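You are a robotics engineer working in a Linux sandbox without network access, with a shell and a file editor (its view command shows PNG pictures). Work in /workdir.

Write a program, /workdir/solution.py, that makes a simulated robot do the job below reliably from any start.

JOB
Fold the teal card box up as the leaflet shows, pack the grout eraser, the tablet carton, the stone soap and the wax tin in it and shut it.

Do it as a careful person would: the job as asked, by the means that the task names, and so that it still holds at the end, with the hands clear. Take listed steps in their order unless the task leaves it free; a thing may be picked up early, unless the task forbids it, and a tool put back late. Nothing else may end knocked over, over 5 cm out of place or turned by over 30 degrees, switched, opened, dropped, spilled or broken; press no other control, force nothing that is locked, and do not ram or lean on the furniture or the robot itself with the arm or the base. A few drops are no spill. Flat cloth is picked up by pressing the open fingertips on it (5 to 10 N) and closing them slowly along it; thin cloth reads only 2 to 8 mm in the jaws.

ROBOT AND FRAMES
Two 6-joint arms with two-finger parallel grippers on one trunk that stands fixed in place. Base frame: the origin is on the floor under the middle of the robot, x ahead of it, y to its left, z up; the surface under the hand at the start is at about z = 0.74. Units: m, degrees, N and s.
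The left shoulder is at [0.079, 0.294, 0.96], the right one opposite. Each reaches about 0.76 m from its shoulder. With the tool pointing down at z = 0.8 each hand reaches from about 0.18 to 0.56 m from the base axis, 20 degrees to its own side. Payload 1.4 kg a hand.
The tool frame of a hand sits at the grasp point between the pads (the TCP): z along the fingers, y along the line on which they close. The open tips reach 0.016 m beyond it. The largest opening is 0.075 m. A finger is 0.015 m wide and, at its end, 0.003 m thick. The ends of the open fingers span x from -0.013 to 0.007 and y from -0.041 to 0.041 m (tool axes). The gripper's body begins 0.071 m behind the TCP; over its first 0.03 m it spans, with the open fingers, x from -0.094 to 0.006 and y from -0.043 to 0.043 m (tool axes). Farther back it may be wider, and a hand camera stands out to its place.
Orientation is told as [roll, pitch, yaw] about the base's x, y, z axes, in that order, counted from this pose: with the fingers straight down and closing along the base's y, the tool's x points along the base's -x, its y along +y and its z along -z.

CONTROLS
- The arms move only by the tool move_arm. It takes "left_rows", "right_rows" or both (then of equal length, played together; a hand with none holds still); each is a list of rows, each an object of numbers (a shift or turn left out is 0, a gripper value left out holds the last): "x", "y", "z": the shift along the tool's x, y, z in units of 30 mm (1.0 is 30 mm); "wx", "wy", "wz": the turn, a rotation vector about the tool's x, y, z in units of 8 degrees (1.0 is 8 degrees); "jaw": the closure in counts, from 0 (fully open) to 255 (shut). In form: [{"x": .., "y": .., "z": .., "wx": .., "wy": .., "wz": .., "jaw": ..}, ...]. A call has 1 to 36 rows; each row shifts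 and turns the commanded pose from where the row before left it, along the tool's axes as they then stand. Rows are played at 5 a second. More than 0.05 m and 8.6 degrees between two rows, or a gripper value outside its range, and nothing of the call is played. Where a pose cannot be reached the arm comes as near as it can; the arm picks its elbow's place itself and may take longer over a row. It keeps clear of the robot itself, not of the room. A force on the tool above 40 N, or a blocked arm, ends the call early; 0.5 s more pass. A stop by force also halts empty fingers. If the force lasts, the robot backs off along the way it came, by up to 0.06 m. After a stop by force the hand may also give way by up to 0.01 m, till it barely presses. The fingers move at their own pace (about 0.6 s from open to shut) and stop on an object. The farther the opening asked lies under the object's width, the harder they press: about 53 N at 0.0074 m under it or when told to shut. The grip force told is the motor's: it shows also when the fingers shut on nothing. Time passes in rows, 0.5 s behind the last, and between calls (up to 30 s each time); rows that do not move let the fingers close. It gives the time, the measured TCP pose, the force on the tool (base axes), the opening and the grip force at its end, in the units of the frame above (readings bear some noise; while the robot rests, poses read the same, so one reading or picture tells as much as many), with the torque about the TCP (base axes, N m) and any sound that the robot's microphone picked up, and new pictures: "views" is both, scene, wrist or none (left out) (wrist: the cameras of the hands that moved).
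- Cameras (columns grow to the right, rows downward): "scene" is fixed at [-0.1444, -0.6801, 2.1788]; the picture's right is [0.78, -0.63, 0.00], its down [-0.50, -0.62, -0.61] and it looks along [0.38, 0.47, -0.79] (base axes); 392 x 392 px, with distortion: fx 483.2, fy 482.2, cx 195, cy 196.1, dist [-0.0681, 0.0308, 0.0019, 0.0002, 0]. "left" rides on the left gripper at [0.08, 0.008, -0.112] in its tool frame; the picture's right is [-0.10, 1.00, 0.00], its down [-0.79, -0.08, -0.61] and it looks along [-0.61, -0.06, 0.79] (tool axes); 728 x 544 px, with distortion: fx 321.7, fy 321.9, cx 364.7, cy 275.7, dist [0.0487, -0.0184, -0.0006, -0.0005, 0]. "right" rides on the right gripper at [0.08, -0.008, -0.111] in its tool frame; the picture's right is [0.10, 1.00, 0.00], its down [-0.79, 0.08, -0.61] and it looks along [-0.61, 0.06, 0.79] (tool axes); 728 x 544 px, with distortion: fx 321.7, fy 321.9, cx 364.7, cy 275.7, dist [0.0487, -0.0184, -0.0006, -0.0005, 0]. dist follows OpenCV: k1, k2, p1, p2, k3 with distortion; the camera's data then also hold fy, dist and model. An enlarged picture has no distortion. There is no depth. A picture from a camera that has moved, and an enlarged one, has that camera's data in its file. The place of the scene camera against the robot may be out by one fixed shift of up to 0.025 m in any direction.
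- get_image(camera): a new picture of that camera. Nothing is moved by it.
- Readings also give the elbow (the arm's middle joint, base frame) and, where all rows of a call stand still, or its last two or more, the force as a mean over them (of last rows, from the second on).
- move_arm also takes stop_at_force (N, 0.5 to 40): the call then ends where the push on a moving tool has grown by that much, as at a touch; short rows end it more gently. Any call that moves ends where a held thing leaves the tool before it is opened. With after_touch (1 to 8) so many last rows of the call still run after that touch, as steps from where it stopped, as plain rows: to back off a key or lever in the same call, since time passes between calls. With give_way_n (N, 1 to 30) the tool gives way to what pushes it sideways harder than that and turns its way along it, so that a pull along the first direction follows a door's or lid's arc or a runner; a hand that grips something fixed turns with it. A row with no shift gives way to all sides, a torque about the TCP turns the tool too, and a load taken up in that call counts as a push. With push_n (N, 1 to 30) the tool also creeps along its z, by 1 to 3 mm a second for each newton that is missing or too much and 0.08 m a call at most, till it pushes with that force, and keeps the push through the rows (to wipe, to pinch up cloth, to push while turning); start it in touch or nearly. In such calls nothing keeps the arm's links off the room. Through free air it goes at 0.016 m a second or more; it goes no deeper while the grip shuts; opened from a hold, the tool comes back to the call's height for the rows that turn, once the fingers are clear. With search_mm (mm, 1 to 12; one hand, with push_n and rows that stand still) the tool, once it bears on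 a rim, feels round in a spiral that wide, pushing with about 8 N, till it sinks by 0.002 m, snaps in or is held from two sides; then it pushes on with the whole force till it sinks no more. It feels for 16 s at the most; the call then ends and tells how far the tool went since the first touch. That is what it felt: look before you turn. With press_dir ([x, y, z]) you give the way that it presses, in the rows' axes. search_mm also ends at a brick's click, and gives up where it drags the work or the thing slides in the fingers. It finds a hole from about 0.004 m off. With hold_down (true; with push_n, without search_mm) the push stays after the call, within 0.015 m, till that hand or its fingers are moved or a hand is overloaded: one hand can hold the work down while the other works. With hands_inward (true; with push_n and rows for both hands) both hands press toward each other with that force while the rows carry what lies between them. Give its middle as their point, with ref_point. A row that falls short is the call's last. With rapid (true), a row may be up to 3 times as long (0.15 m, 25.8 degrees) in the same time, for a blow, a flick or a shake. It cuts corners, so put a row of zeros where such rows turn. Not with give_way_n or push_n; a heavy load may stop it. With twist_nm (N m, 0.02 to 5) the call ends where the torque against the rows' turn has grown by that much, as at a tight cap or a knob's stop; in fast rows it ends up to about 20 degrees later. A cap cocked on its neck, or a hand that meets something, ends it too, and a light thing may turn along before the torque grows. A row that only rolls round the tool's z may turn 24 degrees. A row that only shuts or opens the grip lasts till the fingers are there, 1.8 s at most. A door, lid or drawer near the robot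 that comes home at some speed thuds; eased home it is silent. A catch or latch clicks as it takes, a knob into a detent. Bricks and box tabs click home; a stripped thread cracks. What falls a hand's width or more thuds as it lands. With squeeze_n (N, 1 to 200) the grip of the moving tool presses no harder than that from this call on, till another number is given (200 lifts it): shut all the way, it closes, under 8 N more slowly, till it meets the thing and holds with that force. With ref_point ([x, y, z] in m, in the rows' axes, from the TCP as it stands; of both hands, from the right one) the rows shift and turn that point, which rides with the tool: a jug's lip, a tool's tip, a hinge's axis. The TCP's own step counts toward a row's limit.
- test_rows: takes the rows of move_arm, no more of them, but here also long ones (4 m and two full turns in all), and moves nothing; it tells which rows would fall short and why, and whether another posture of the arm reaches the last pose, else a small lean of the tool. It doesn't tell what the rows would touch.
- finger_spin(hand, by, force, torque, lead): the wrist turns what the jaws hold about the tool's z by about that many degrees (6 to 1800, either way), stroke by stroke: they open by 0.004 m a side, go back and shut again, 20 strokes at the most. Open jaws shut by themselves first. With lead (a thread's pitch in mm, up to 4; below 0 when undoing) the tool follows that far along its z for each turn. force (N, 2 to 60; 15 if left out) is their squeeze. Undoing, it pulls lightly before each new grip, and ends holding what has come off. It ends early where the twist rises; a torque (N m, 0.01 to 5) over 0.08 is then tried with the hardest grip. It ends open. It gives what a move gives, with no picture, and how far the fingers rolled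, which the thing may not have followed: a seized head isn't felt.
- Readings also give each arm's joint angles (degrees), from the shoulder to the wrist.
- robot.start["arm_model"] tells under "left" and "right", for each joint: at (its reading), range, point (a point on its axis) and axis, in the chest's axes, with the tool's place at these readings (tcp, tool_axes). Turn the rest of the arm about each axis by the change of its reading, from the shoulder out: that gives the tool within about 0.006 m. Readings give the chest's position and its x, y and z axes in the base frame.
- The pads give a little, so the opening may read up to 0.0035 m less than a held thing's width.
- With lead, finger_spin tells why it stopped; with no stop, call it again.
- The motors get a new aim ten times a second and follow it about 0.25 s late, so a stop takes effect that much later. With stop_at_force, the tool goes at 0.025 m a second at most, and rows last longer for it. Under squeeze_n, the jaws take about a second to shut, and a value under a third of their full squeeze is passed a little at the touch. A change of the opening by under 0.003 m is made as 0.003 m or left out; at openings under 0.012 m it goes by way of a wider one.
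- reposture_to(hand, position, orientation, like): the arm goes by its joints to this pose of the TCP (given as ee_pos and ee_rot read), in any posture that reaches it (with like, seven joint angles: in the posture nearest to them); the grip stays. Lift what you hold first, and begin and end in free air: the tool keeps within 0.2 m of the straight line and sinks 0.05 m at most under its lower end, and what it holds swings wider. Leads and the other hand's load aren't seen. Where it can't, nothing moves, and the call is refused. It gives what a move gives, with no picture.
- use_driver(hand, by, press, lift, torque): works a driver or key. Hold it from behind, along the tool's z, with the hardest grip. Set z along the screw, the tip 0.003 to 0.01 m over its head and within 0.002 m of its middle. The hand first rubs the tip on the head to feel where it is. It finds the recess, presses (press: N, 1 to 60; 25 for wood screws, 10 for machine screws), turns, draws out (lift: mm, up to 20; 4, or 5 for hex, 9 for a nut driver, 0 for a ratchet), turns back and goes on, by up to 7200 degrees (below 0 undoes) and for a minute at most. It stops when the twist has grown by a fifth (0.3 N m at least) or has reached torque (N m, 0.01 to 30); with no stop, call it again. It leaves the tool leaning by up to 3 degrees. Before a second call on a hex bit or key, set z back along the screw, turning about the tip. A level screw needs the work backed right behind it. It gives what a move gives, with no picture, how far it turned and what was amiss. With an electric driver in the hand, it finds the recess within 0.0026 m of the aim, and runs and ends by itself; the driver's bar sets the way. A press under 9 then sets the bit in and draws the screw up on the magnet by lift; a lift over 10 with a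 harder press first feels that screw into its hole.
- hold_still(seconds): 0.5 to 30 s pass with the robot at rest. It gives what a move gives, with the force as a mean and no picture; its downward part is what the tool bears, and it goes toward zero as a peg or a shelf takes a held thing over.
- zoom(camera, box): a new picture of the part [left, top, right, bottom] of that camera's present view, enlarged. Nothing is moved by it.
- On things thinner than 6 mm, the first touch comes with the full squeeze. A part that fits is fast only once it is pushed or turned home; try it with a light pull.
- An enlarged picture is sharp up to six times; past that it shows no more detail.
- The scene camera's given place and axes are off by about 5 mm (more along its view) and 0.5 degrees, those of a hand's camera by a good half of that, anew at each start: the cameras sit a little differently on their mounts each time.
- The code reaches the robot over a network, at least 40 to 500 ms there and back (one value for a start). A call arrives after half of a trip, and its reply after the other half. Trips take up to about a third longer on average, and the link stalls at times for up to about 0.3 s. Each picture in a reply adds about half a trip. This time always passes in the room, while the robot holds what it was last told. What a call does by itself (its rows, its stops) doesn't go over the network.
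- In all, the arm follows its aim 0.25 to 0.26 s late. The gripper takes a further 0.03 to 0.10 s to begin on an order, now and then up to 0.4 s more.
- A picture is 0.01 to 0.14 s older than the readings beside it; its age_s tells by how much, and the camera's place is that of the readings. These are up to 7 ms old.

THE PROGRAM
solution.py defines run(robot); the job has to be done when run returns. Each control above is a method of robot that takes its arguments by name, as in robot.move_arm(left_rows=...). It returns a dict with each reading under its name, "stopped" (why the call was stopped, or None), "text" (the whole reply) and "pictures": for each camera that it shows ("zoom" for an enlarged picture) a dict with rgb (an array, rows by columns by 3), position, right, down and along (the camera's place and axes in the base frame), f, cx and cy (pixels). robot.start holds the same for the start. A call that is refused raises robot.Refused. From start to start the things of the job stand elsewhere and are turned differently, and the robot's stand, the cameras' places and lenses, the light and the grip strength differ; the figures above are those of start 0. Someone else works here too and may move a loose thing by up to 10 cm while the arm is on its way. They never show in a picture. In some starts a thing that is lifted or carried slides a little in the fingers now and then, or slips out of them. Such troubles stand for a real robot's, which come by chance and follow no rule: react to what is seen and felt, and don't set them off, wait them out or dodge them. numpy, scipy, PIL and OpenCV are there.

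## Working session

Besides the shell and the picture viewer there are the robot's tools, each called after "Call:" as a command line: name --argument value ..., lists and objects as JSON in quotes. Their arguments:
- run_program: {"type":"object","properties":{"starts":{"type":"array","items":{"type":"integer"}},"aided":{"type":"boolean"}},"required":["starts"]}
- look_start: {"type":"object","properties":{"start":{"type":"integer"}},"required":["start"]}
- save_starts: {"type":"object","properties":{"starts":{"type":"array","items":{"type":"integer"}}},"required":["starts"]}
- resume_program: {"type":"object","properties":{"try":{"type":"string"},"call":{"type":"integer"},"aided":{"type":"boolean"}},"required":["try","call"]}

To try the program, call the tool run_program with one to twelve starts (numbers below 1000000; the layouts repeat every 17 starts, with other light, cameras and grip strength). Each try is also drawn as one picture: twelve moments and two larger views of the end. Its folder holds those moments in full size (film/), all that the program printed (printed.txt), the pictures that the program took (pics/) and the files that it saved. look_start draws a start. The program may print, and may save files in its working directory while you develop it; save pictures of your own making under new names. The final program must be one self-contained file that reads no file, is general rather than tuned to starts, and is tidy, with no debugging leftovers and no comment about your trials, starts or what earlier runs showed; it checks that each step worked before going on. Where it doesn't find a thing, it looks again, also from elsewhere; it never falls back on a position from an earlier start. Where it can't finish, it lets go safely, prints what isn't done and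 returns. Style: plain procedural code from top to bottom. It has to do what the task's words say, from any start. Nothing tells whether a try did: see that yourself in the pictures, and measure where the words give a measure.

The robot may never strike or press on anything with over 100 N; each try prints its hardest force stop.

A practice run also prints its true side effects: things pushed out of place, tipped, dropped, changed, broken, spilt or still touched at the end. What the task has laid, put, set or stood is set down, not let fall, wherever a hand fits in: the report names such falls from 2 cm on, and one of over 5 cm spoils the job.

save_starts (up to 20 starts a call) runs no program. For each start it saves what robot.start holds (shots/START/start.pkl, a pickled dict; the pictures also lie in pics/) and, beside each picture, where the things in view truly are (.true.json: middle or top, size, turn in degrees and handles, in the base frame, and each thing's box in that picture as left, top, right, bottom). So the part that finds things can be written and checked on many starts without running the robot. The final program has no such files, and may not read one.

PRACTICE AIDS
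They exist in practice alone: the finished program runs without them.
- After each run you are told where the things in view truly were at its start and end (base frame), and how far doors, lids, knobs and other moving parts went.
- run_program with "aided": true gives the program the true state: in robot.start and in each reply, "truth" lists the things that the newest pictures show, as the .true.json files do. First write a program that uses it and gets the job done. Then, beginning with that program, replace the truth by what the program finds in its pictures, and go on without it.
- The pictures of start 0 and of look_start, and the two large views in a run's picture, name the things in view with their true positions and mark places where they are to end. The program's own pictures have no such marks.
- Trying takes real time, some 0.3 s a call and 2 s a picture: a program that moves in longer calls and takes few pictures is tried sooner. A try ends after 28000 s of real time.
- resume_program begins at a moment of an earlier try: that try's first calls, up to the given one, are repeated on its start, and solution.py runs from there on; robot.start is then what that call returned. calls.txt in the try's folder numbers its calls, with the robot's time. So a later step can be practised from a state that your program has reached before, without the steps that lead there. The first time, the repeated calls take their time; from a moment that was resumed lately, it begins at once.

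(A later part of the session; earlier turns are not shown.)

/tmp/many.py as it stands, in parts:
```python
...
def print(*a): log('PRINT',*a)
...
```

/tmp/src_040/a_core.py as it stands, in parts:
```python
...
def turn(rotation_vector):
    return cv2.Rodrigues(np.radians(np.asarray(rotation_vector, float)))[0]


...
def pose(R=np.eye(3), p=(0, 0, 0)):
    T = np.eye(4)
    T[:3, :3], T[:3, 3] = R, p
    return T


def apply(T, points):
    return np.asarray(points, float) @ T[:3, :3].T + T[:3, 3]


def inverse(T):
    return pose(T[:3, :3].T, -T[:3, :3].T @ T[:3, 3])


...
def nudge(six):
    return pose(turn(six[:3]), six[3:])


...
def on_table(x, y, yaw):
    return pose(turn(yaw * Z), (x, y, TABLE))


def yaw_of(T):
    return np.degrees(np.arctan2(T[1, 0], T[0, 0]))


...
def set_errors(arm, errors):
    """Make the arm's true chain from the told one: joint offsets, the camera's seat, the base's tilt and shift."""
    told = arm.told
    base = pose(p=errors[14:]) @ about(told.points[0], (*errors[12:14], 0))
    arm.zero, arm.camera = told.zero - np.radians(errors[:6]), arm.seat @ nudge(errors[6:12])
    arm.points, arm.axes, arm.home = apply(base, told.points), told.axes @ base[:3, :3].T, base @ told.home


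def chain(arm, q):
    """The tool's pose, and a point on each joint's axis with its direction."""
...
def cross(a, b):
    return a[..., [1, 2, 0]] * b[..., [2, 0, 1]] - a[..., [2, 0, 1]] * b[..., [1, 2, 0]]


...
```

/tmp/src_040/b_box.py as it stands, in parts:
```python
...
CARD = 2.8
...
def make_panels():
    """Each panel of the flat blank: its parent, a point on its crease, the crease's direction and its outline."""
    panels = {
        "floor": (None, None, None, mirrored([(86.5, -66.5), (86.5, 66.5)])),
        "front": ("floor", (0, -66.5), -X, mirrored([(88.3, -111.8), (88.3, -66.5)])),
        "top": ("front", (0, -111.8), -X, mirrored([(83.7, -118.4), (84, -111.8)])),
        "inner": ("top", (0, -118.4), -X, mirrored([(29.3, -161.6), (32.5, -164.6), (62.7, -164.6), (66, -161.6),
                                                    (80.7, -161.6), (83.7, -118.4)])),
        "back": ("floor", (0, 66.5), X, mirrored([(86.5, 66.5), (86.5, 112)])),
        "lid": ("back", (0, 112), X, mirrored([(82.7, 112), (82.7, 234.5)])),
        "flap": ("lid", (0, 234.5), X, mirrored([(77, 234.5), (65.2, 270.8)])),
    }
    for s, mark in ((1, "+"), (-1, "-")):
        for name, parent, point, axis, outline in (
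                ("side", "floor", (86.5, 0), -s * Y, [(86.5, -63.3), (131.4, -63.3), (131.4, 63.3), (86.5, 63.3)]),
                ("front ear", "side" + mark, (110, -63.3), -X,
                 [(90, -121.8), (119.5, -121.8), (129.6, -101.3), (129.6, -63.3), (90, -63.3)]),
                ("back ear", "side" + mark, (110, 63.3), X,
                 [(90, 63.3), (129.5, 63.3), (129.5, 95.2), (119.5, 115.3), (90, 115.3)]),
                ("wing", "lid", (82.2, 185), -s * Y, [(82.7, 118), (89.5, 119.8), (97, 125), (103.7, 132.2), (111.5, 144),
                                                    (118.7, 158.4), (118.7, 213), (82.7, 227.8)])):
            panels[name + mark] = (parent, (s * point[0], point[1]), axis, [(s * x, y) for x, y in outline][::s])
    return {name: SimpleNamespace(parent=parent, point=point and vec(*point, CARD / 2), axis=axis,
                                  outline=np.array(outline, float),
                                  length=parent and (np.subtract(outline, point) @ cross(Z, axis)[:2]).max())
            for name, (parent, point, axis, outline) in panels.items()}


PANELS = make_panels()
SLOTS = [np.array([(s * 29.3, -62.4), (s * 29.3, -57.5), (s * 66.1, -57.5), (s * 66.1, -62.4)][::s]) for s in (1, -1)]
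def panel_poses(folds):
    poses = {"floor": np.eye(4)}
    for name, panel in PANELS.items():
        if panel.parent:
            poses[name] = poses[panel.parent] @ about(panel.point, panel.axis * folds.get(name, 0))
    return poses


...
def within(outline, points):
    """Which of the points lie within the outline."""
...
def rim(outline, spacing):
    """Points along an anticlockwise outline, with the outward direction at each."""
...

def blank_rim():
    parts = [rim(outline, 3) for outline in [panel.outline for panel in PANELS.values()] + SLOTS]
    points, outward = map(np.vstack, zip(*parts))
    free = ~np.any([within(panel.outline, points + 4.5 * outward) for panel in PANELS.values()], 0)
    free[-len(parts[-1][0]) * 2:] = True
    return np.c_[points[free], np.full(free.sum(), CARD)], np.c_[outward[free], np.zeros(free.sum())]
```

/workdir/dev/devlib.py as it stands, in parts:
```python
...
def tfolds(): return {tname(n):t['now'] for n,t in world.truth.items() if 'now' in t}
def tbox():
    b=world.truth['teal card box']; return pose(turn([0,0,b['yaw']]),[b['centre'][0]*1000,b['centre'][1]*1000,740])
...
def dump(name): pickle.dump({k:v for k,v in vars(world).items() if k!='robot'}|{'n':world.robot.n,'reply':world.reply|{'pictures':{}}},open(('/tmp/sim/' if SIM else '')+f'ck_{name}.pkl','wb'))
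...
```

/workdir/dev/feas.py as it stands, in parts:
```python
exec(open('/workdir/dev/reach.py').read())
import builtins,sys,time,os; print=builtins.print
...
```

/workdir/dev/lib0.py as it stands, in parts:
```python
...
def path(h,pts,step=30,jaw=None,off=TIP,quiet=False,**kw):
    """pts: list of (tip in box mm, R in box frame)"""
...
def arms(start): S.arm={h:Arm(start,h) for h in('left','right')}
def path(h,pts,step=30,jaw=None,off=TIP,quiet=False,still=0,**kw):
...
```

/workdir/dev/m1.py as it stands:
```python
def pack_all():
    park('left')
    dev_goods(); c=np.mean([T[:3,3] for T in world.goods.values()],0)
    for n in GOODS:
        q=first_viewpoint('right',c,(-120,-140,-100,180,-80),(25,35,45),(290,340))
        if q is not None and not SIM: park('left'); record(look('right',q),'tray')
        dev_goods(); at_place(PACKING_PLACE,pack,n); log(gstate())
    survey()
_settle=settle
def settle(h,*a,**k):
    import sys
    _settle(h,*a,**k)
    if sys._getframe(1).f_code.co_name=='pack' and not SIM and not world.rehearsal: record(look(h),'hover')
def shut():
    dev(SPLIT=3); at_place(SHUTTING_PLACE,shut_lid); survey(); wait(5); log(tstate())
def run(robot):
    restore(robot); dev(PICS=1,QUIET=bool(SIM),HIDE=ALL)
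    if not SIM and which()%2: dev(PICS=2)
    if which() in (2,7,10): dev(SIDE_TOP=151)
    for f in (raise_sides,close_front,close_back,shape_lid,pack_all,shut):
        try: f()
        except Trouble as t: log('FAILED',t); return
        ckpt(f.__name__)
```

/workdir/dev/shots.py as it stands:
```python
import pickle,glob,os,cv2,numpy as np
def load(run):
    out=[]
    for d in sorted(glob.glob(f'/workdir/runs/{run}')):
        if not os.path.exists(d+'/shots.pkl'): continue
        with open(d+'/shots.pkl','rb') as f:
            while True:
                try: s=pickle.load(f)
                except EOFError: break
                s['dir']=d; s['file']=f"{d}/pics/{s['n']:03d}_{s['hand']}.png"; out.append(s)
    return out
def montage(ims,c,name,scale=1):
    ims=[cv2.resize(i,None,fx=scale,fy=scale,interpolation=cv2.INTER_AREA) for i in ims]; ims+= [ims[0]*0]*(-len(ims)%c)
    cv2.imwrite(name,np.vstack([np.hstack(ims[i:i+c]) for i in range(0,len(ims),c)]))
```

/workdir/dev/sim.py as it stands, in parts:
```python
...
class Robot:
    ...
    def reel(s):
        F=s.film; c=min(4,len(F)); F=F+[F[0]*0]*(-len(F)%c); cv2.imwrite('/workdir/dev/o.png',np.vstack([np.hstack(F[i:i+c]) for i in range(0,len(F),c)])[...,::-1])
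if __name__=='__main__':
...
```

```bash
cd /workdir && python3 - <<'EOF'
p='dev/shots.py'; s=open(p).read()
s=s.replace("import pickle,","import json,pickle,").replace("""        with open(d+'/shots.pkl','rb') as f:""","""        J=[(p,json.load(open(p))['position']) for p in sorted(glob.glob(d+'/pics/*.json')) if 'true' not in p and '/000_' not in p]
        with open(d+'/shots.pkl','rb') as f:""").replace("""s['file']=f"{d}/pics/{s['n']:03d}_{s['hand']}.png"; out.append(s)""","""k=next((i for i,(p,x) in enumerate(J) if np.abs(np.subtract(x,s['position'])).max()<2e-4),None)
                if k is not None: s['file']=J[k][0][:-4]+'png'; J=J[k+1:]; out.append(s)""")
open(p,'w').write(s)
EOF
cat > /tmp/t2.py <<'EOF'
import sys; sys.path.insert(0,'/workdir/dev')
from shots import *
print([len(load(r)) for r in ('035*','038*','039*','040*')])
S=[s for s in load('040_start0') if s['tag']=='survey']
ims=[]
for s in S[2::2]+S[-2:-1]:
    im=cv2.imread(s['file']); cv2.putText(im,f"{s['n']} {s['tag']}",(5,40),0,1.3,(0,0,255),3); ims.append(im)
montage(ims[:12][::1] if 0 else [ims[i] for i in (0,2,3,4,5,6,7,8,9,11,13,12)],3,'/workdir/dev/o.png',0.7)
EOF
python3 /tmp/t2.py
```

```text
[307, 12, 284, 317]
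```

View /workdir/dev/o.png

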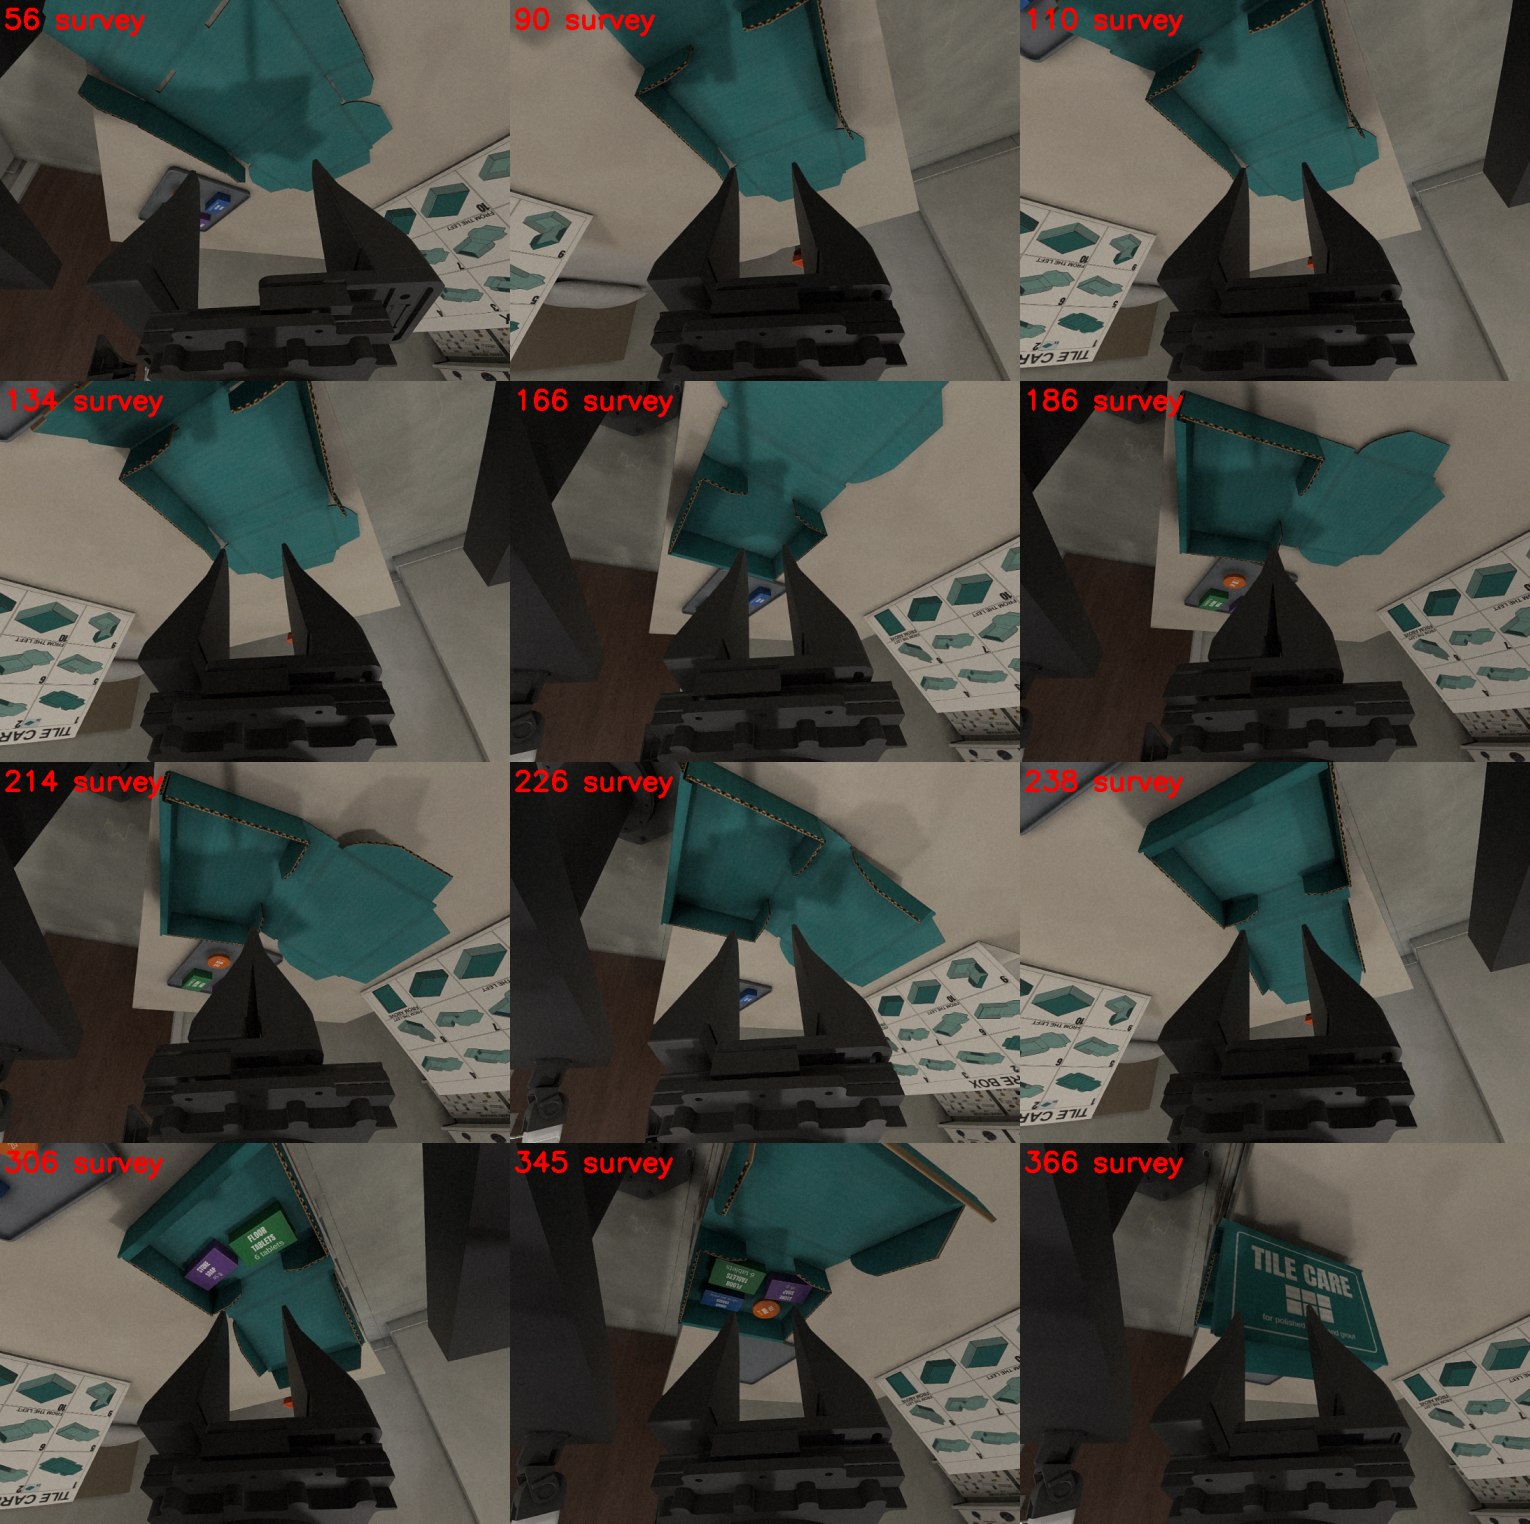

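```bash
cd /workdir && cat > /tmp/t2.py <<'EOF'
import sys; sys.path.insert(0,'/workdir/dev')
from shots import *
S=[s for s in load('040_start0') if s['tag'] in('tray','hover')]
ims=[cv2.imread(S[i]['file']) for i in (0,1,2,4,7,10)]
ims+=[cv2.imread(f'shots/{k}/pics/000_right.png') for k in (1,3,5,7,8,10,11,12,13,16)]
montage(ims,4,'/workdir/dev/o.png',0.5)
EOF
python3 /tmp/t2.py; ls shots/1/pics
```

```text
000_left.json
000_left.png
000_left.true.json
000_right.json
000_right.png
000_right.true.json
000_scene.json
000_scene.png
000_scene.true.json
```

View /workdir/dev/o.png

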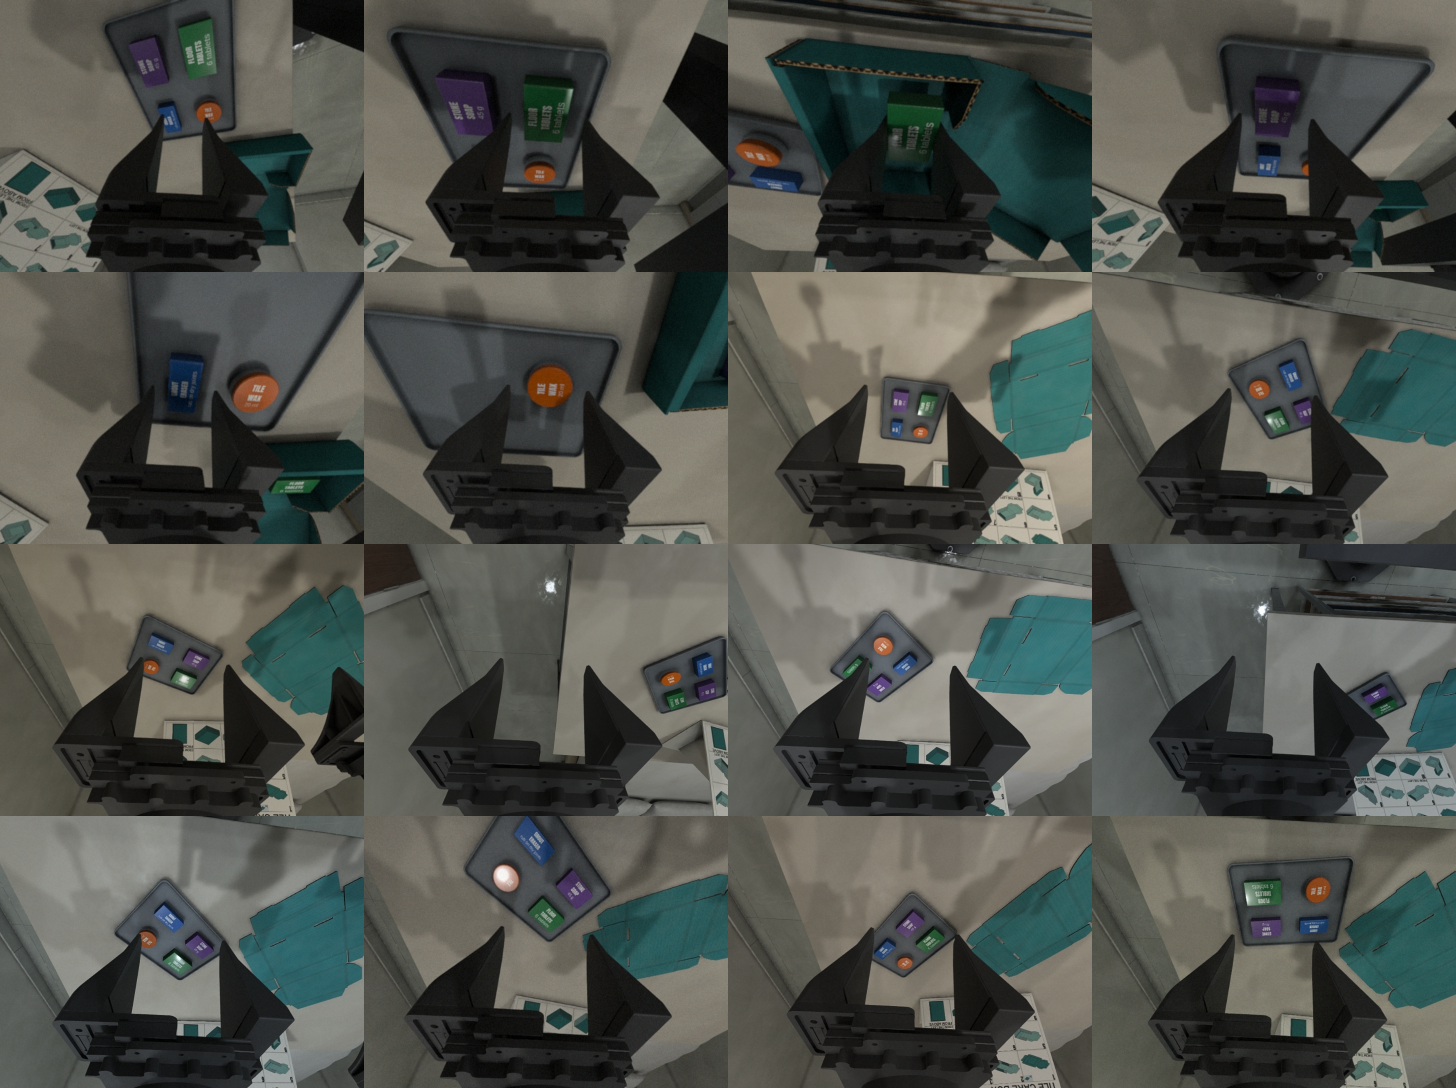

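```bash
cd /workdir && cat > /tmp/t3.py <<'EOF'
import sys; sys.path.insert(0,'/workdir/dev')
from shots import *
import json
last={}
for s in load('0[34]*'):
    for n,t in s['truth'].items():
        if 'centre' in t and 'now' not in t and 'inside' not in n and (s['tag']=='cal' or 'teal' not in n):
            k=(s['dir'],n); c=np.array(t['centre'])*1000
            if k in last and np.linalg.norm(c-last[k][0])>4: print(s['dir'][14:],n,last[k][1],s['n'],s['tag'],(c-last[k][0]).round())
            last[k]=c,s['n']
H={}
for k in range(17):
    im=cv2.imread(f'shots/{k}/pics/000_right.png'); hsv=cv2.cvtColor(cv2.GaussianBlur(im,(0,0),.8).astype('float32')/255,cv2.COLOR_BGR2HSV)
    for t in json.load(open(f'shots/{k}/pics/000_right.true.json'))['things']:
        if 'teal card box ' in t['name'] or 'box' not in t: continue
        l,tp,r,b=map(int,t['box']); p=hsv[max(tp,0):b,max(l,0):r].reshape(-1,3)
        if 'tray' in t['name']: p=p[(p[:,1]<.35)&(p[:,2]>.2)&(p[:,0]>150)]
        else: p=p[(p[:,1]>.35)&(p[:,2]>.15)]
        if len(p)>150: H.setdefault(t['name'],[]).append(np.median(p,0))
for n,v in H.items(): print(n,len(v),np.min(v,0).round(2),np.median(v,0).round(2),np.max(v,0).round(2))
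EOF
python3 /tmp/t3.py
```

```text
040_start0 tablet carton 262 271 hover [-58. 278.  26.]
040_start0 tablet carton 271 274 tray [  0.   1. -27.]
040_start0 tablet carton 274 281 survey [-57.   1.   0.]
040_start0 stone soap 289 296 hover [-113.  299.   28.]
040_start0 stone soap 296 299 tray [  1.  -2. -29.]
040_start0 tablet carton 299 306 survey [37.  9.  0.]
040_start0 stone soap 299 306 survey [40.  2.  0.]
040_start0 grout eraser 314 323 hover [-172.  155.   26.]
040_start0 grout eraser 323 326 tray [  1.   1. -27.]
040_start0 wax tin 332 341 hover [-29. 145.  29.]
040_start0 stone soap 341 345 survey [5. 7. 0.]
040_start0 wax tin 341 345 survey [  1.   2. -30.]
040_start0 grout eraser 345 366 survey [-2. -7.  0.]
040_start0 tablet carton 345 366 survey [-2. -7.  0.]
040_start0 stone soap 345 366 survey [-3. -7.  0.]
040_start0 wax tin 345 366 survey [-1. -6.  0.]
040_start10 stone soap 93 107 survey [30. -4.  0.]
teal card box 16 [174.42   0.48   0.25] [179.35   0.52   0.36] [187.64   0.58   0.47]
grout eraser 16 [214.15   0.43   0.33] [216.71   0.59   0.44] [220.     0.7    0.56]
tablet carton 16 [128.57   0.39   0.29] [136.75   0.5    0.34] [146.3    0.59   0.42]
stone soap 17 [258.     0.39   0.27] [268.64   0.45   0.4 ] [281.14   0.51   0.5 ]
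wax tin 15 [17.14  0.44  0.42] [20.83  0.72  0.58] [24.27  0.82  0.71]
grey goods tray 15 [1.8e+02 2.0e-02 2.5e-01] [2.0769e+02 7.0000e-02 3.0000e-01] [3.3e+02 1.9e-01 3.7e-01]
```

```bash
cd /workdir && cp src/c_vision.py /tmp/c_vision_old.py && cat > src/c_vision.py <<'EOF'


# ---------------------------------------------------------------- pictures

def camera_pose(picture):
    R = Rotation.from_matrix(np.array([picture[k] for k in ("right", "down", "along")]).T).as_matrix()
    return pose(R, np.array(picture["position"]) * 1000)


def project(picture, points):
    """Pixels of points given in the camera's frame, and whether each is in the picture."""
    depth = np.maximum(points[..., 2], 10.0)
    x, y = points[..., 0] / depth, points[..., 1] / depth
    k1, k2, p1, p2, _ = picture.get("dist", np.zeros(5))
    r = np.minimum(x * x + y * y, 2.6)
    s = 1 + k1 * r + k2 * r * r
    u = picture["f"] * (x * s + 2 * p1 * x * y + p2 * (r + 2 * x * x)) + picture["cx"]
    v = picture.get("fy", picture["f"]) * (y * s + p1 * (r + 2 * y * y) + 2 * p2 * x * y) + picture["cy"]
    rows, columns = picture["rgb"].shape[:2]
    return np.stack([u, v], -1), (depth > 20) & (u > 3) & (v > 3) & (u < columns - 4) & (v < rows - 4)


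def sample(image, pixels, order=1):
    return map_coordinates(image, [pixels[..., 1], pixels[..., 0]], order=order, mode="nearest")


def make_shot(picture, camera):
    """A picture with its colour maps; `view` takes points from the base frame to the camera's."""
    rgb = cv2.GaussianBlur(picture["rgb"].astype(np.float32), (0, 0), 0.8)
    colour, light = rgb[..., 1:].mean(-1) - rgb[..., 0], rgb.mean(-1)
    teal, hsv = colour / (light + 8), cv2.cvtColor(rgb / 255, cv2.COLOR_RGB2HSV)
    dark = cv2.morphologyEx(((hsv[..., 1] * light / (light + 8) < 0.3) & (light < 50)).astype(np.uint8), cv2.MORPH_OPEN, np.ones((5, 5)))
    hidden = cv2.dilate(dark, np.ones((7, 7)))
    card = np.clip((teal - 0.28) / 0.12, -1, 1)
    seams = cv2.GaussianBlur(cv2.morphologyEx(card, cv2.MORPH_BLACKHAT, np.ones((9, 9))) * (1 - hidden), (0, 0), 2)
    card = np.minimum(card, np.where(abs(hsv[..., 0] - 182) < 26, 1, 0)) * (1 - dark)
    return SimpleNamespace(picture=picture, view=inverse(camera), colour=colour, light=light, teal=teal, hsv=hsv,
                           hidden=hidden, seams=seams, card=card[::2, ::2].astype(np.float32))


def silhouette(shot, polygons, shrink):
    """The part of the picture, shrunk by a whole factor, that polygons in the base frame cover."""
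    pixels = project(shot.picture, apply(shot.view, np.vstack(polygons)))[0] * 16 / shrink
    mask = np.zeros(shot.light[::shrink, ::shrink].shape, np.uint8)
    for polygon in np.split(pixels.astype(np.int32), np.cumsum([len(p) for p in polygons])[:-1]):
        cv2.fillPoly(mask, [polygon], 1, shift=4)
    return mask


def covered(evidence, mask):
    return cv2.mean(evidence, mask)[0] * cv2.countNonZero(mask)


def climb(score, state, moves, scales):
    """Better a state by each of the moves, either way, at ever smaller scales."""
    best = score(state)
    for scale, change in product(scales, moves):
        for sign in (1, -1):
            for _ in range(8):
                trial = state | {key: state[key] + sign * scale * by for key, by in change.items()}
                value = score(trial)
                if value <= best:
                    break
                state, best = trial, value
    return state


def place_of(state):
    return on_table(state["x"], state["y"], state["yaw"])


def state_of(T):
    return {"x": T[0, 3], "y": T[1, 3], "yaw": yaw_of(T)}


def search_place(score, state, reach, swing, spacing=40):
    """The best place for a thing within this reach and swing of where the state has it."""
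    shifts, swings = np.arange(-reach, reach + 1, spacing), np.arange(-swing, swing + 1, 20)
    seeds = [state | {"x": state["x"] + dx, "y": state["y"] + dy, "yaw": state["yaw"] + by}
             for dx, dy, by in product(shifts, shifts, swings)]
    seeds = [state] + sorted(seeds, key=score)[-1 - len(swings) // 2:]
    return max((climb(score, seed, SLIDES, spacing / vec(3, 6, 12)) for seed in seeds), key=score)


def find_edges(shot, points, outward, along, width):
    """For model edge points in the camera's frame: the card's edge nearest to each across its line."""
    pixels, ok = project(shot.picture, points)
    tangent = project(shot.picture, points + 0.1 * along)[0] - pixels
    normal = tangent[:, ::-1] * (1, -1) / (np.linalg.norm(tangent, axis=1)[:, None] + 1e-9)
    normal *= np.sign(((project(shot.picture, points + 0.1 * outward)[0] - pixels) * normal).sum(1))[:, None]
    offsets = np.arange(-width - 2, width + 2.1, 0.5)
    line = pixels[:, None] + normal[:, None] * offsets[:, None]
    profile = sample(shot.colour, line) if width < 10 else 150 * np.clip(sample(shot.teal, line), 0.15, 0.5)
    drop, offsets = (profile[:, :-4] - profile[:, 4:]) * (1 - sample(shot.hidden, line, 0)[:, 2:-2]), offsets[2:-2]
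    best = (drop * np.exp(-0.35 * (offsets / width) ** 2))[:, 1:-1].argmax(1) + 1
    a, b, c = (drop[np.arange(len(best)), best + k] for k in (-1, 0, 1))
    ok &= (b > 8) & (a > 0) & (c > 0) & (b >= a) & (b >= c)
    shift = offsets[best] + 0.25 * (a - c) / np.minimum(a - 2 * b + c, -1e-6)
    return pixels + normal * shift[:, None], normal, ok


# ---------------------------------------------------------------- finding the box

SLIDES = [{"x": 1}, {"y": 1}, {"yaw": 0.4}]
CHAINS = {"front": ("front", "top"), "inner": ("top", "inner"), "back": ("back", "lid")}


def box_score(shots, state):
    """How well the box, placed and folded so, explains the teal in the pictures and the ears' cut edges."""
    place = place_of(state)
    poses = {name: place @ T for name, T in panel_poses(state).items()}
    polygons = [apply(poses[name], panel.corners) for name, panel in PANELS.items()]
    tops = [apply(poses[name], PANELS[name].top) for name in PANELS if "ear" in name and state["side" + name[-1]] > 45]
    total = 0
    for shot in shots:
        total += covered(shot.card, silhouette(shot, polygons, 2))
        if tops:
            pixels, seen = project(shot.picture, apply(shot.view, tops))
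            total += 10 * (sample(shot.seams, pixels) * seen).sum()
    return total


def visible_edges(shot, state):
    """The points of the panels' rims that should show as an edge of the teal: their panels, places and directions."""
    poses = np.array([place_of(state) @ T for T in panel_poses(state).values()])
    eyes = np.array([inverse(shot.view @ T)[:3, 3] for T in poses])
    spots = RIMS.points + np.outer(eyes[RIMS.panel, 2] > CARD / 2, CARD * Z)
    T = shot.view @ poses[RIMS.panel]
    points, outward, along = (np.einsum("nij,nj->ni", T[:, :3, :3], v) for v in (spots, RIMS.outward, cross(RIMS.outward, Z)))
    points += T[:, :3, 3]
    pixels, seen = project(shot.picture, points)
    normal = project(shot.picture, points + 0.1 * along)[0] - pixels
    normal = normal[:, ::-1] * (1, -1) / (np.linalg.norm(normal, axis=1)[:, None] + 1e-9)
    normal *= np.sign(((project(shot.picture, points + 0.1 * outward)[0] - pixels) * normal).sum(1))[:, None]
    mask = silhouette(shot, [apply(T, panel.corners) for T, panel in zip(poses, PANELS.values())], 1)
    facing = RIMS.cut & ((outward * points).sum(1) < -0.45 * np.linalg.norm(points, axis=1))
    seen &= (facing | (sample(mask, pixels + 3 * normal, 0) == 0)) & (sample(shot.hidden, pixels, 0) == 0)
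    for i, (T, eye, panel) in enumerate(zip(poses, eyes, PANELS.values())):
        rays = apply(inverse(shot.view @ T), points) - eye
        share = (CARD / 2 - eye[2]) / rays[:, 2]
        seen &= (RIMS.panel == i) | (share < 0) | (share > 0.99) | ~within(panel.outline, eye + share[:, None] * rays)
    return RIMS.panel[seen], spots[seen], points[seen], outward[seen], along[seen]


def refine_box(shots, state, slack):
    """Fit the state's values, each with its slack, to the edges; gives it, their doubt and the share of edges found."""
    keys, start, aims = list(slack), state, np.zeros((len(shots), 3))
    spread = np.r_[list(slack.values()), np.full(aims.size, 0.15)]
    x = np.zeros(len(spread))

    def changed(x):
        return start | {key: start[key] + by for key, by in zip(keys, x)}

    for width in (9, 6, 4, 3):
        matches, expected = [], 0
        for shot in shots:
            panels, spots, *edges = visible_edges(shot, changed(x))
            found, normal, ok = find_edges(shot, *edges, width)
            matches.append((shot, panels[ok], spots[ok], found[ok], normal[ok]))
            expected += len(ok)

        def misses(x):
            poses, out = place_of(changed(x)) @ np.array(list(panel_poses(changed(x)).values())), [x / spread]
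            for (shot, panels, spots, found, normal), aim in zip(matches, x[len(keys):].reshape(-1, 3)):
                T = (pose(turn(aim)) @ shot.view @ poses)[panels]
                pixels = project(shot.picture, np.einsum("nij,nj->ni", T[:, :3, :3], spots) + T[:, :3, 3])[0]
                out.append(((pixels - found) * normal).sum(1) / 2)
            return np.concatenate(out)

        fit = least_squares(misses, x, loss="cauchy", f_scale=width / 6, x_scale=spread, max_nfev=6)
        x = fit.x
    doubt = np.sqrt(np.diag(np.linalg.inv(fit.jac.T @ fit.jac + np.diag(spread ** -2))))
    return changed(x), dict(zip(keys, doubt)), (abs(fit.fun[len(x):]) < 1).sum() / (expected + 20)


def fit_box(shots, state, worked, live, reach, swing):
    """The box's place and folds: those just worked on may be at any angle, the live ones near where they were."""
    def score(trial):
        return box_score(shots, trial) - sum(abs(trial[name] - state[name]) * (0.1 if name in worked else 2) for name in live)

    bends = [{name: 1} for name in live] + [{name: 1, child: -1} for name in live for child in live if PANELS[child].parent == name]
    best = search_place(score, state, reach, swing)
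    for _ in range(2 if worked else 0):
        for name in worked:
            group = CHAINS.get(name, (name,))
            angles = np.arange(0, 135 if len(group) == 1 else 101, 4 if len(group) == 1 else 14)
            best = max([best] + [best | dict(zip(group, values)) for values in product(angles, repeat=len(group))], key=score)
        best = climb(score, best, SLIDES + bends, (6, 3))
    best = climb(score, best, SLIDES + bends, (2,))
    return refine_box(shots, best, dict.fromkeys(("x", "y", "yaw"), 10) | {name: 10 if name in worked else 3 for name in live})


def fit_blank(shot, view):
    """Refine the flat blank's pose in the camera's frame; gives it, its weight matrix and the points that agree."""
    points, outward = blank_rim()
    for width in (45, 30, 20, 12, 6, 4, 3, 3):
        out = outward @ view[:3, :3].T
        found, normal, ok = find_edges(shot, apply(view, points), out, cross(out, view[:3, 2]), width)
        if ok.sum() < 40:
            return view, None, 0

        def misses(x):
            pixels = project(shot.picture, apply(nudge(x) @ view, points[ok]))[0]
            return np.r_[((pixels - found[ok]) * normal[ok]).sum(1), x / (3, 3, 3, 10, 10, 10) * width / 4]

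        fit = least_squares(misses, np.zeros(6), loss="cauchy", f_scale=max(width / 8, 0.4))
        view = nudge(fit.x) @ view
    spread = np.linalg.inv(fit.jac.T @ fit.jac) * 2.0 + np.diag(vec(0.1, 0.1, 0.1, 0.4, 0.4, 0.4) ** 2)
    return view, np.linalg.cholesky(np.linalg.inv(spread)).T, (abs(fit.fun[:-6]) < 1).sum()


def camera_at(hand, q):
    arm = world.arms[hand]
    return chain(arm, q)[0] @ arm.camera


def calibrate(sightings):
    """Fit the joints' offsets, the cameras' seats and the blank's place to all sightings of the flat blank."""
    box, prior = world.box, np.r_[ERROR_SPREAD, ERROR_SPREAD, 30, 100, 100]

    def misses(x):
        for hand, errors in zip(HANDS, (x[:17], x[17:34])):
            set_errors(world.arms[hand], USUAL_ERRORS + errors)
        world.box = box @ nudge((0, 0, *x[34:], 0))
        out = []
        for hand, q, view, weight in sightings:
            error = inverse(camera_at(hand, q)) @ world.box @ inverse(view)
            out.append(weight @ np.r_[np.degrees(cv2.Rodrigues(error[:3, :3])[0].ravel()), error[:3, 3]])
        return np.concatenate(out + [x / prior])

    fit = least_squares(misses, np.zeros(37), loss="soft_l1", f_scale=2, x_scale=prior)
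    return misses(fit.x)
EOF
python3 - <<'EOF'
p='/workdir/src/b_box.py'; s=open(p).read()
s=s.replace("""                                  outline=np.array(outline, float),
""","""                                  outline=np.array(outline, float), corners=np.c_[outline, [CARD / 2] * len(outline)],
                                  top=point and np.c_[[np.sign(point[0]) * 129.6] * 12, point[1] + axis[0] * np.linspace(4, 36, 12), [CARD / 2] * 12],
""")
i=s.index('def blank_rim')
s=s[:i]+'''def is_cut(points, outward):
    """Which rim points lie on a cut edge rather than on a crease."""
    return ~np.any([within(panel.outline, points + 4.5 * outward) for panel in PANELS.values()], 0)


def blank_rim():
    parts = [rim(outline, 3) for outline in [panel.outline for panel in PANELS.values()] + SLOTS]
    points, outward = map(np.vstack, zip(*parts))
    free = is_cut(points, outward)
    free[-len(parts[-1][0]) * 2:] = True
    return np.c_[points[free], np.full(free.sum(), CARD)], np.c_[outward[free], np.zeros(free.sum())]


def make_rims():
    parts = [rim(panel.outline, 5) for panel in PANELS.values()]
    points, outward = map(np.vstack, zip(*parts))
    panel = np.repeat(range(len(parts)), [len(part[0]) for part in parts])
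    return SimpleNamespace(panel=panel, points=np.c_[points, 0 * panel], outward=np.c_[outward, 0 * panel], cut=is_cut(points, outward))


RIMS = make_rims()
'''
open(p,'w').write(s)
EOF
cat > dev/v1.py <<'EOF'
"""evaluate fit_box on recorded surveys: v1.py RUNGLOB [pair] [part/of]"""
import sys,time,runpy,builtins; sys.path.insert(0,'/workdir/dev')
from shots import *
cv2.setNumThreads(1)
G=runpy.run_path(os.environ.get('SOL','/workdir/solution.py'))['run'].__globals__; globals().update({k:v for k,v in G.items() if k[0]!='_' and k not in('print','load')})
STAGE=[('side+','side-'),('front ear+','front ear-'),('front','top','inner'),('back ear+','back ear-'),('back','lid'),('wing+','wing-'),('flap',)]
def shot(s):
    return make_shot(s['picture']|{'rgb':cv2.imread(s['file'])[...,::-1]},s['camera'])
def truth(s):
    world.truth=s['truth']; return dict.fromkeys(PANELS,0.)|tfolds()|state_of(s['gauge']@tbox())
def cases(run,pair):
    S=[s for s in load(run) if s['tag']=='survey']; i=0
    while i<len(S):
        g=S[i:i+2] if pair and i+1<len(S) and S[i+1]['dir']==S[i]['dir'] and S[i+1]['n']-S[i]['n']<=3 else S[i:i+1]
        i+=len(g)
        if len(g)==1+pair: yield g
def setup(g):
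    T=truth(g[-1]); was=dict(g[0]['was'][1])|state_of(g[0]['was'][0])
    k=max([i for i,st in enumerate(STAGE) if any(T[n]>10 for n in st)]+[0])
    worked=[n for st in STAGE for n in st if any(abs(T[m]-was[m])>12 for m in st)]
    live=[n for st in STAGE[:k+1] for n in st]
    if k>2: live=[n for n in live if n in worked or n not in sum(STAGE[:3],())]
    if k>=4 and 'flap' not in live: live.append('flap')
    return T,was,worked,sorted(set(live+worked))
def draw(sh,st,col,im):
    P=place_of(st)
    for n,M in panel_poses(st).items():
        pts=np.c_[rim(PANELS[n].outline,4)[0]]; px,ok=project(sh.picture,apply(sh.view@P@M,np.c_[pts,np.full(len(pts),1.4)]))
        for p in px[ok]: cv2.circle(im,tuple(int(v) for v in p),1,col,-1)
if __name__=='__main__':
    a,b=map(int,(sys.argv[3] if len(sys.argv)>3 else '0/1').split('/')); R=[]
    for g in list(cases(sys.argv[1],int(sys.argv[2])))[a::b]:
        T,was,worked,live=setup(g); sh=[shot(s) for s in g]; t0=time.time()
        st,doubt,share=fit_box(sh,was,worked,live,40,20)
        e={k:st[k]-T[k] for k in ['x','y','yaw']+live}; R.append((g[0]['dir'][14:],g[0]['n'],share,time.time()-t0,e,doubt,T,worked,st,g[0]['truth']['teal card box']['tilt']))
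    pickle.dump(R,open(f'/tmp/v1_{a}.pkl','wb'))
EOF
cat > dev/v1r.py <<'EOF'
import pickle,glob,numpy as np,sys
R=sorted([r for p in glob.glob('/tmp/v1_*.pkl') for r in pickle.load(open(p,'rb'))],key=lambda r:r[:2]); lim=float(sys.argv[1]) if len(sys.argv)>1 else 8
print(len(R),'cases; time',np.mean([r[3] for r in R]).round(2),'share',np.percentile([r[2] for r in R],[0,5,50]).round(2))
for k in sorted({k for r in R for k in r[4]}):
    e=np.array([r[4][k] for r in R if k in r[4]]); print(f'{k}: n{len(e)} med {np.median(e):.1f} p68 {np.percentile(abs(e),68):.1f} p95 {np.percentile(abs(e),95):.1f};',end=' ')
print(); n=0
for d,c,share,t,e,doubt,T,w,st,tilt in R:
    bad={k:v for k,v in e.items() if abs(v)>{'x':4,'y':4,'yaw':2,'top':25,'inner':25}.get(k,lim)}
    if bad and n<int(sys.argv[2] if len(sys.argv)>2 else 30): n+=1; print(d,c,f's{share:.2f} t{tilt}',' '.join(f"{k.replace('front ear','fe').replace('back ear','be')}:{T[k]:.0f}{v:+.0f}(±{doubt[k]:.0f})" for k,v in bad.items())[:170])
EOF
cat > dev/v1.sh <<'EOF'
#!/bin/bash
cd /workdir; cat src/[a-y]_*.py dev/devlib.py dev/m1.py > /tmp/vsol.py; rm -f /tmp/v1_*.pkl; export SOL=/tmp/vsol.py OMP_NUM_THREADS=1 OPENBLAS_NUM_THREADS=1; N=${3:-2}
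timeout 550 python3 dev/v1.py "$1" $2 0/$N & timeout 550 python3 dev/v1.py "$1" $2 1/$N; wait; python3 dev/v1r.py $4 $5
EOF
chmod +x dev/v1.sh; time dev/v1.sh '040_start0' 0
```

```text
27 cases; time 0.25 share [0.07 0.16 0.63]
back: n11 med -0.2 p68 1.1 p95 39.2; back ear+: n16 med 0.2 p68 1.3 p95 1.8; back ear-: n16 med -0.1 p68 0.8 p95 4.3; flap: n11 med -0.2 p68 2.2 p95 25.2; front: n5 med -0.3 p68 2.5 p95 38.5; front ear+: n8 med 0.0 p68 0.9 p95 2.5; front ear-: n8 med 0.7 p68 2.7 p95 62.5; inner: n5 med 0.1 p68 5.7 p95 80.5; lid: n11 med 0.3 p68 1.2 p95 16.5; side+: n12 med 0.2 p68 1.6 p95 42.6; side-: n12 med 0.4 p68 1.1 p95 1.9; top: n5 med 0.5 p68 8.0 p95 72.4; wing+: n11 med 0.5 p68 9.4 p95 58.1; wing-: n11 med 0.5 p68 0.8 p95 20.3; x: n27 med -0.2 p68 1.5 p95 9.2; y: n27 med -0.9 p68 1.5 p95 75.4; yaw: n27 med 0.6 p68 0.8 p95 5.0; 
040_start0 47 s0.72 t0 side+:88-89(±1)
040_start0 62 s0.75 t0 fe-:-12+94(±10)
040_start0 150 s0.15 t0 x:364+10(±1) y:143+99(±2) yaw:-8+6(±1) front:89-47(±5) inner:98-99(±7) top:81-88(±6)
040_start0 186 s0.17 t0 x:346-5(±1)
040_start0 214 s0.57 t0 wing+:0+92(±3)
040_start0 220 s0.64 t0 wing-:94+38(±8)
040_start0 232 s0.67 t0 wing+:92-22(±1)
040_start0 244 s0.26 t0 x:343-5(±1) y:138-20(±2) back:32-17(±2) flap:60-45(±4) lid:-0+23(±2) wing+:92+10(±2)
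040_start0 306 s0.41 t0 x:329+6(±1) yaw:-1+2(±0)
040_start0 366 s0.07 t0 x:330+12(±7) y:123-110(±4) yaw:-0+7(±2) back:50-61(±9) lid:45-10(±10) wing+:92-24(±2)
real	0m5.441s
user	0m9.154s
sys	0m0.317s
```

```bash
cd /workdir && time dev/v1.sh '0[34]*' 1 2 8 45
```

```text
180 cases; time 0.29 share [0.   0.07 0.67]
back ear+: n12 med 0.4 p68 0.5 p95 48.9; back ear-: n12 med 0.4 p68 0.9 p95 9.5; front: n24 med -0.5 p68 1.5 p95 62.4; front ear+: n37 med 0.4 p68 1.2 p95 16.1; front ear-: n37 med 0.6 p68 1.4 p95 16.1; inner: n24 med -0.0 p68 7.2 p95 86.4; side+: n175 med -0.1 p68 0.7 p95 2.3; side-: n175 med -0.1 p68 0.7 p95 9.3; top: n24 med 0.0 p68 6.1 p95 34.4; x: n180 med -0.1 p68 1.6 p95 7.3; y: n180 med 0.6 p68 1.1 p95 34.0; yaw: n180 med -0.1 p68 0.5 p95 1.4; 
035_start13 36 s0.04 t0 x:416-16(±1) y:368-56(±1) yaw:59-20(±0) side-:0-16(±2)
035_start6 48 s0.85 t0 x:340-4(±1)
035_start6 56 s0.84 t0 x:340-4(±1)
035_start6 64 s0.80 t0 x:340-4(±1)
035_start6 68 s0.70 t0 x:340-4(±1)
035_start6 72 s0.84 t0 x:340-4(±0)
035_start6 76 s0.82 t0 x:340-4(±0)
038_start10 138 s0.30 t0 x:367+6(±1) y:144+36(±2) front:51-13(±4) top:34-33(±6)
039_start13 36 s0.07 t0 x:459-19(±1) y:349-43(±1) yaw:59-15(±0) side+:0+63(±3)
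039_start13 241 s0.24 t0 x:367+7(±1) y:138+46(±3) front:90-73(±5) inner:101-95(±8) top:78-34(±7)
039_start7 73 s0.61 t0 be+:-22+106(±7) fe+:-22+100(±7)
039_start7 106 s0.52 t0 be-:-21+19(±7) fe-:-20+43(±2) side-:90-26(±0)
040_start15 159 s0.28 t0 x:369+5(±1) y:141+34(±2) front:49-63(±1) inner:62-53(±6) top:37+35(±5)
040_start15 177 s0.00 t20 x:292+77(±7) y:-389+530(±7) yaw:-1-7(±7) front:71-21(±7)
040_start15 181 s0.01 t21 x:292-4(±6) y:-389-60(±4) yaw:-1+11(±2) fe+:88+16(±2) fe-:88+16(±2) side+:88-32(±2) side-:88-32(±2)
040_start15 185 s0.00 t21 x:292+30(±7) y:-389-40(±7) yaw:-1+18(±7) fe+:88+16(±2) fe-:88+16(±2) side+:88-32(±2) side-:88-32(±2)
040_start15 189 s0.00 t22 x:292-87(±7) y:-389-67(±7) fe+:88+16(±2) fe-:88+16(±2) side+:88-32(±2) side-:88-32(±2)
040_start15 193 s0.00 t22 x:292+46(±5) y:-390-25(±5) yaw:-1+24(±6) fe+:88+16(±2) fe-:88+16(±2) side+:88-32(±2) side-:88-32(±2)
040_start15 197 s0.01 t23 x:292-95(±7) y:-390-19(±6) yaw:-1-7(±7) fe+:88+16(±2) fe-:88+16(±2) side+:88-32(±2) side-:88-32(±2)
040_start15 201 s0.01 t24 x:291+44(±5) y:-391-27(±5) yaw:-1+22(±2) fe+:87+16(±2) fe-:87+16(±2) side+:88-32(±2) side-:88-32(±2)
040_start15 205 s0.02 t37 x:291+60(±1) y:-397-32(±1) yaw:-1+24(±0) front:54+24(±7) inner:79-92(±7) side+:88-75(±2) side-:88-63(±2) top:41-26(±7)
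040_start5 251 s0.33 t0 x:365+6(±1) y:141+35(±2) front:89-60(±3) top:84-72(±6)
real	0m34.696s
user	1m6.406s
sys	0m0.888s
```

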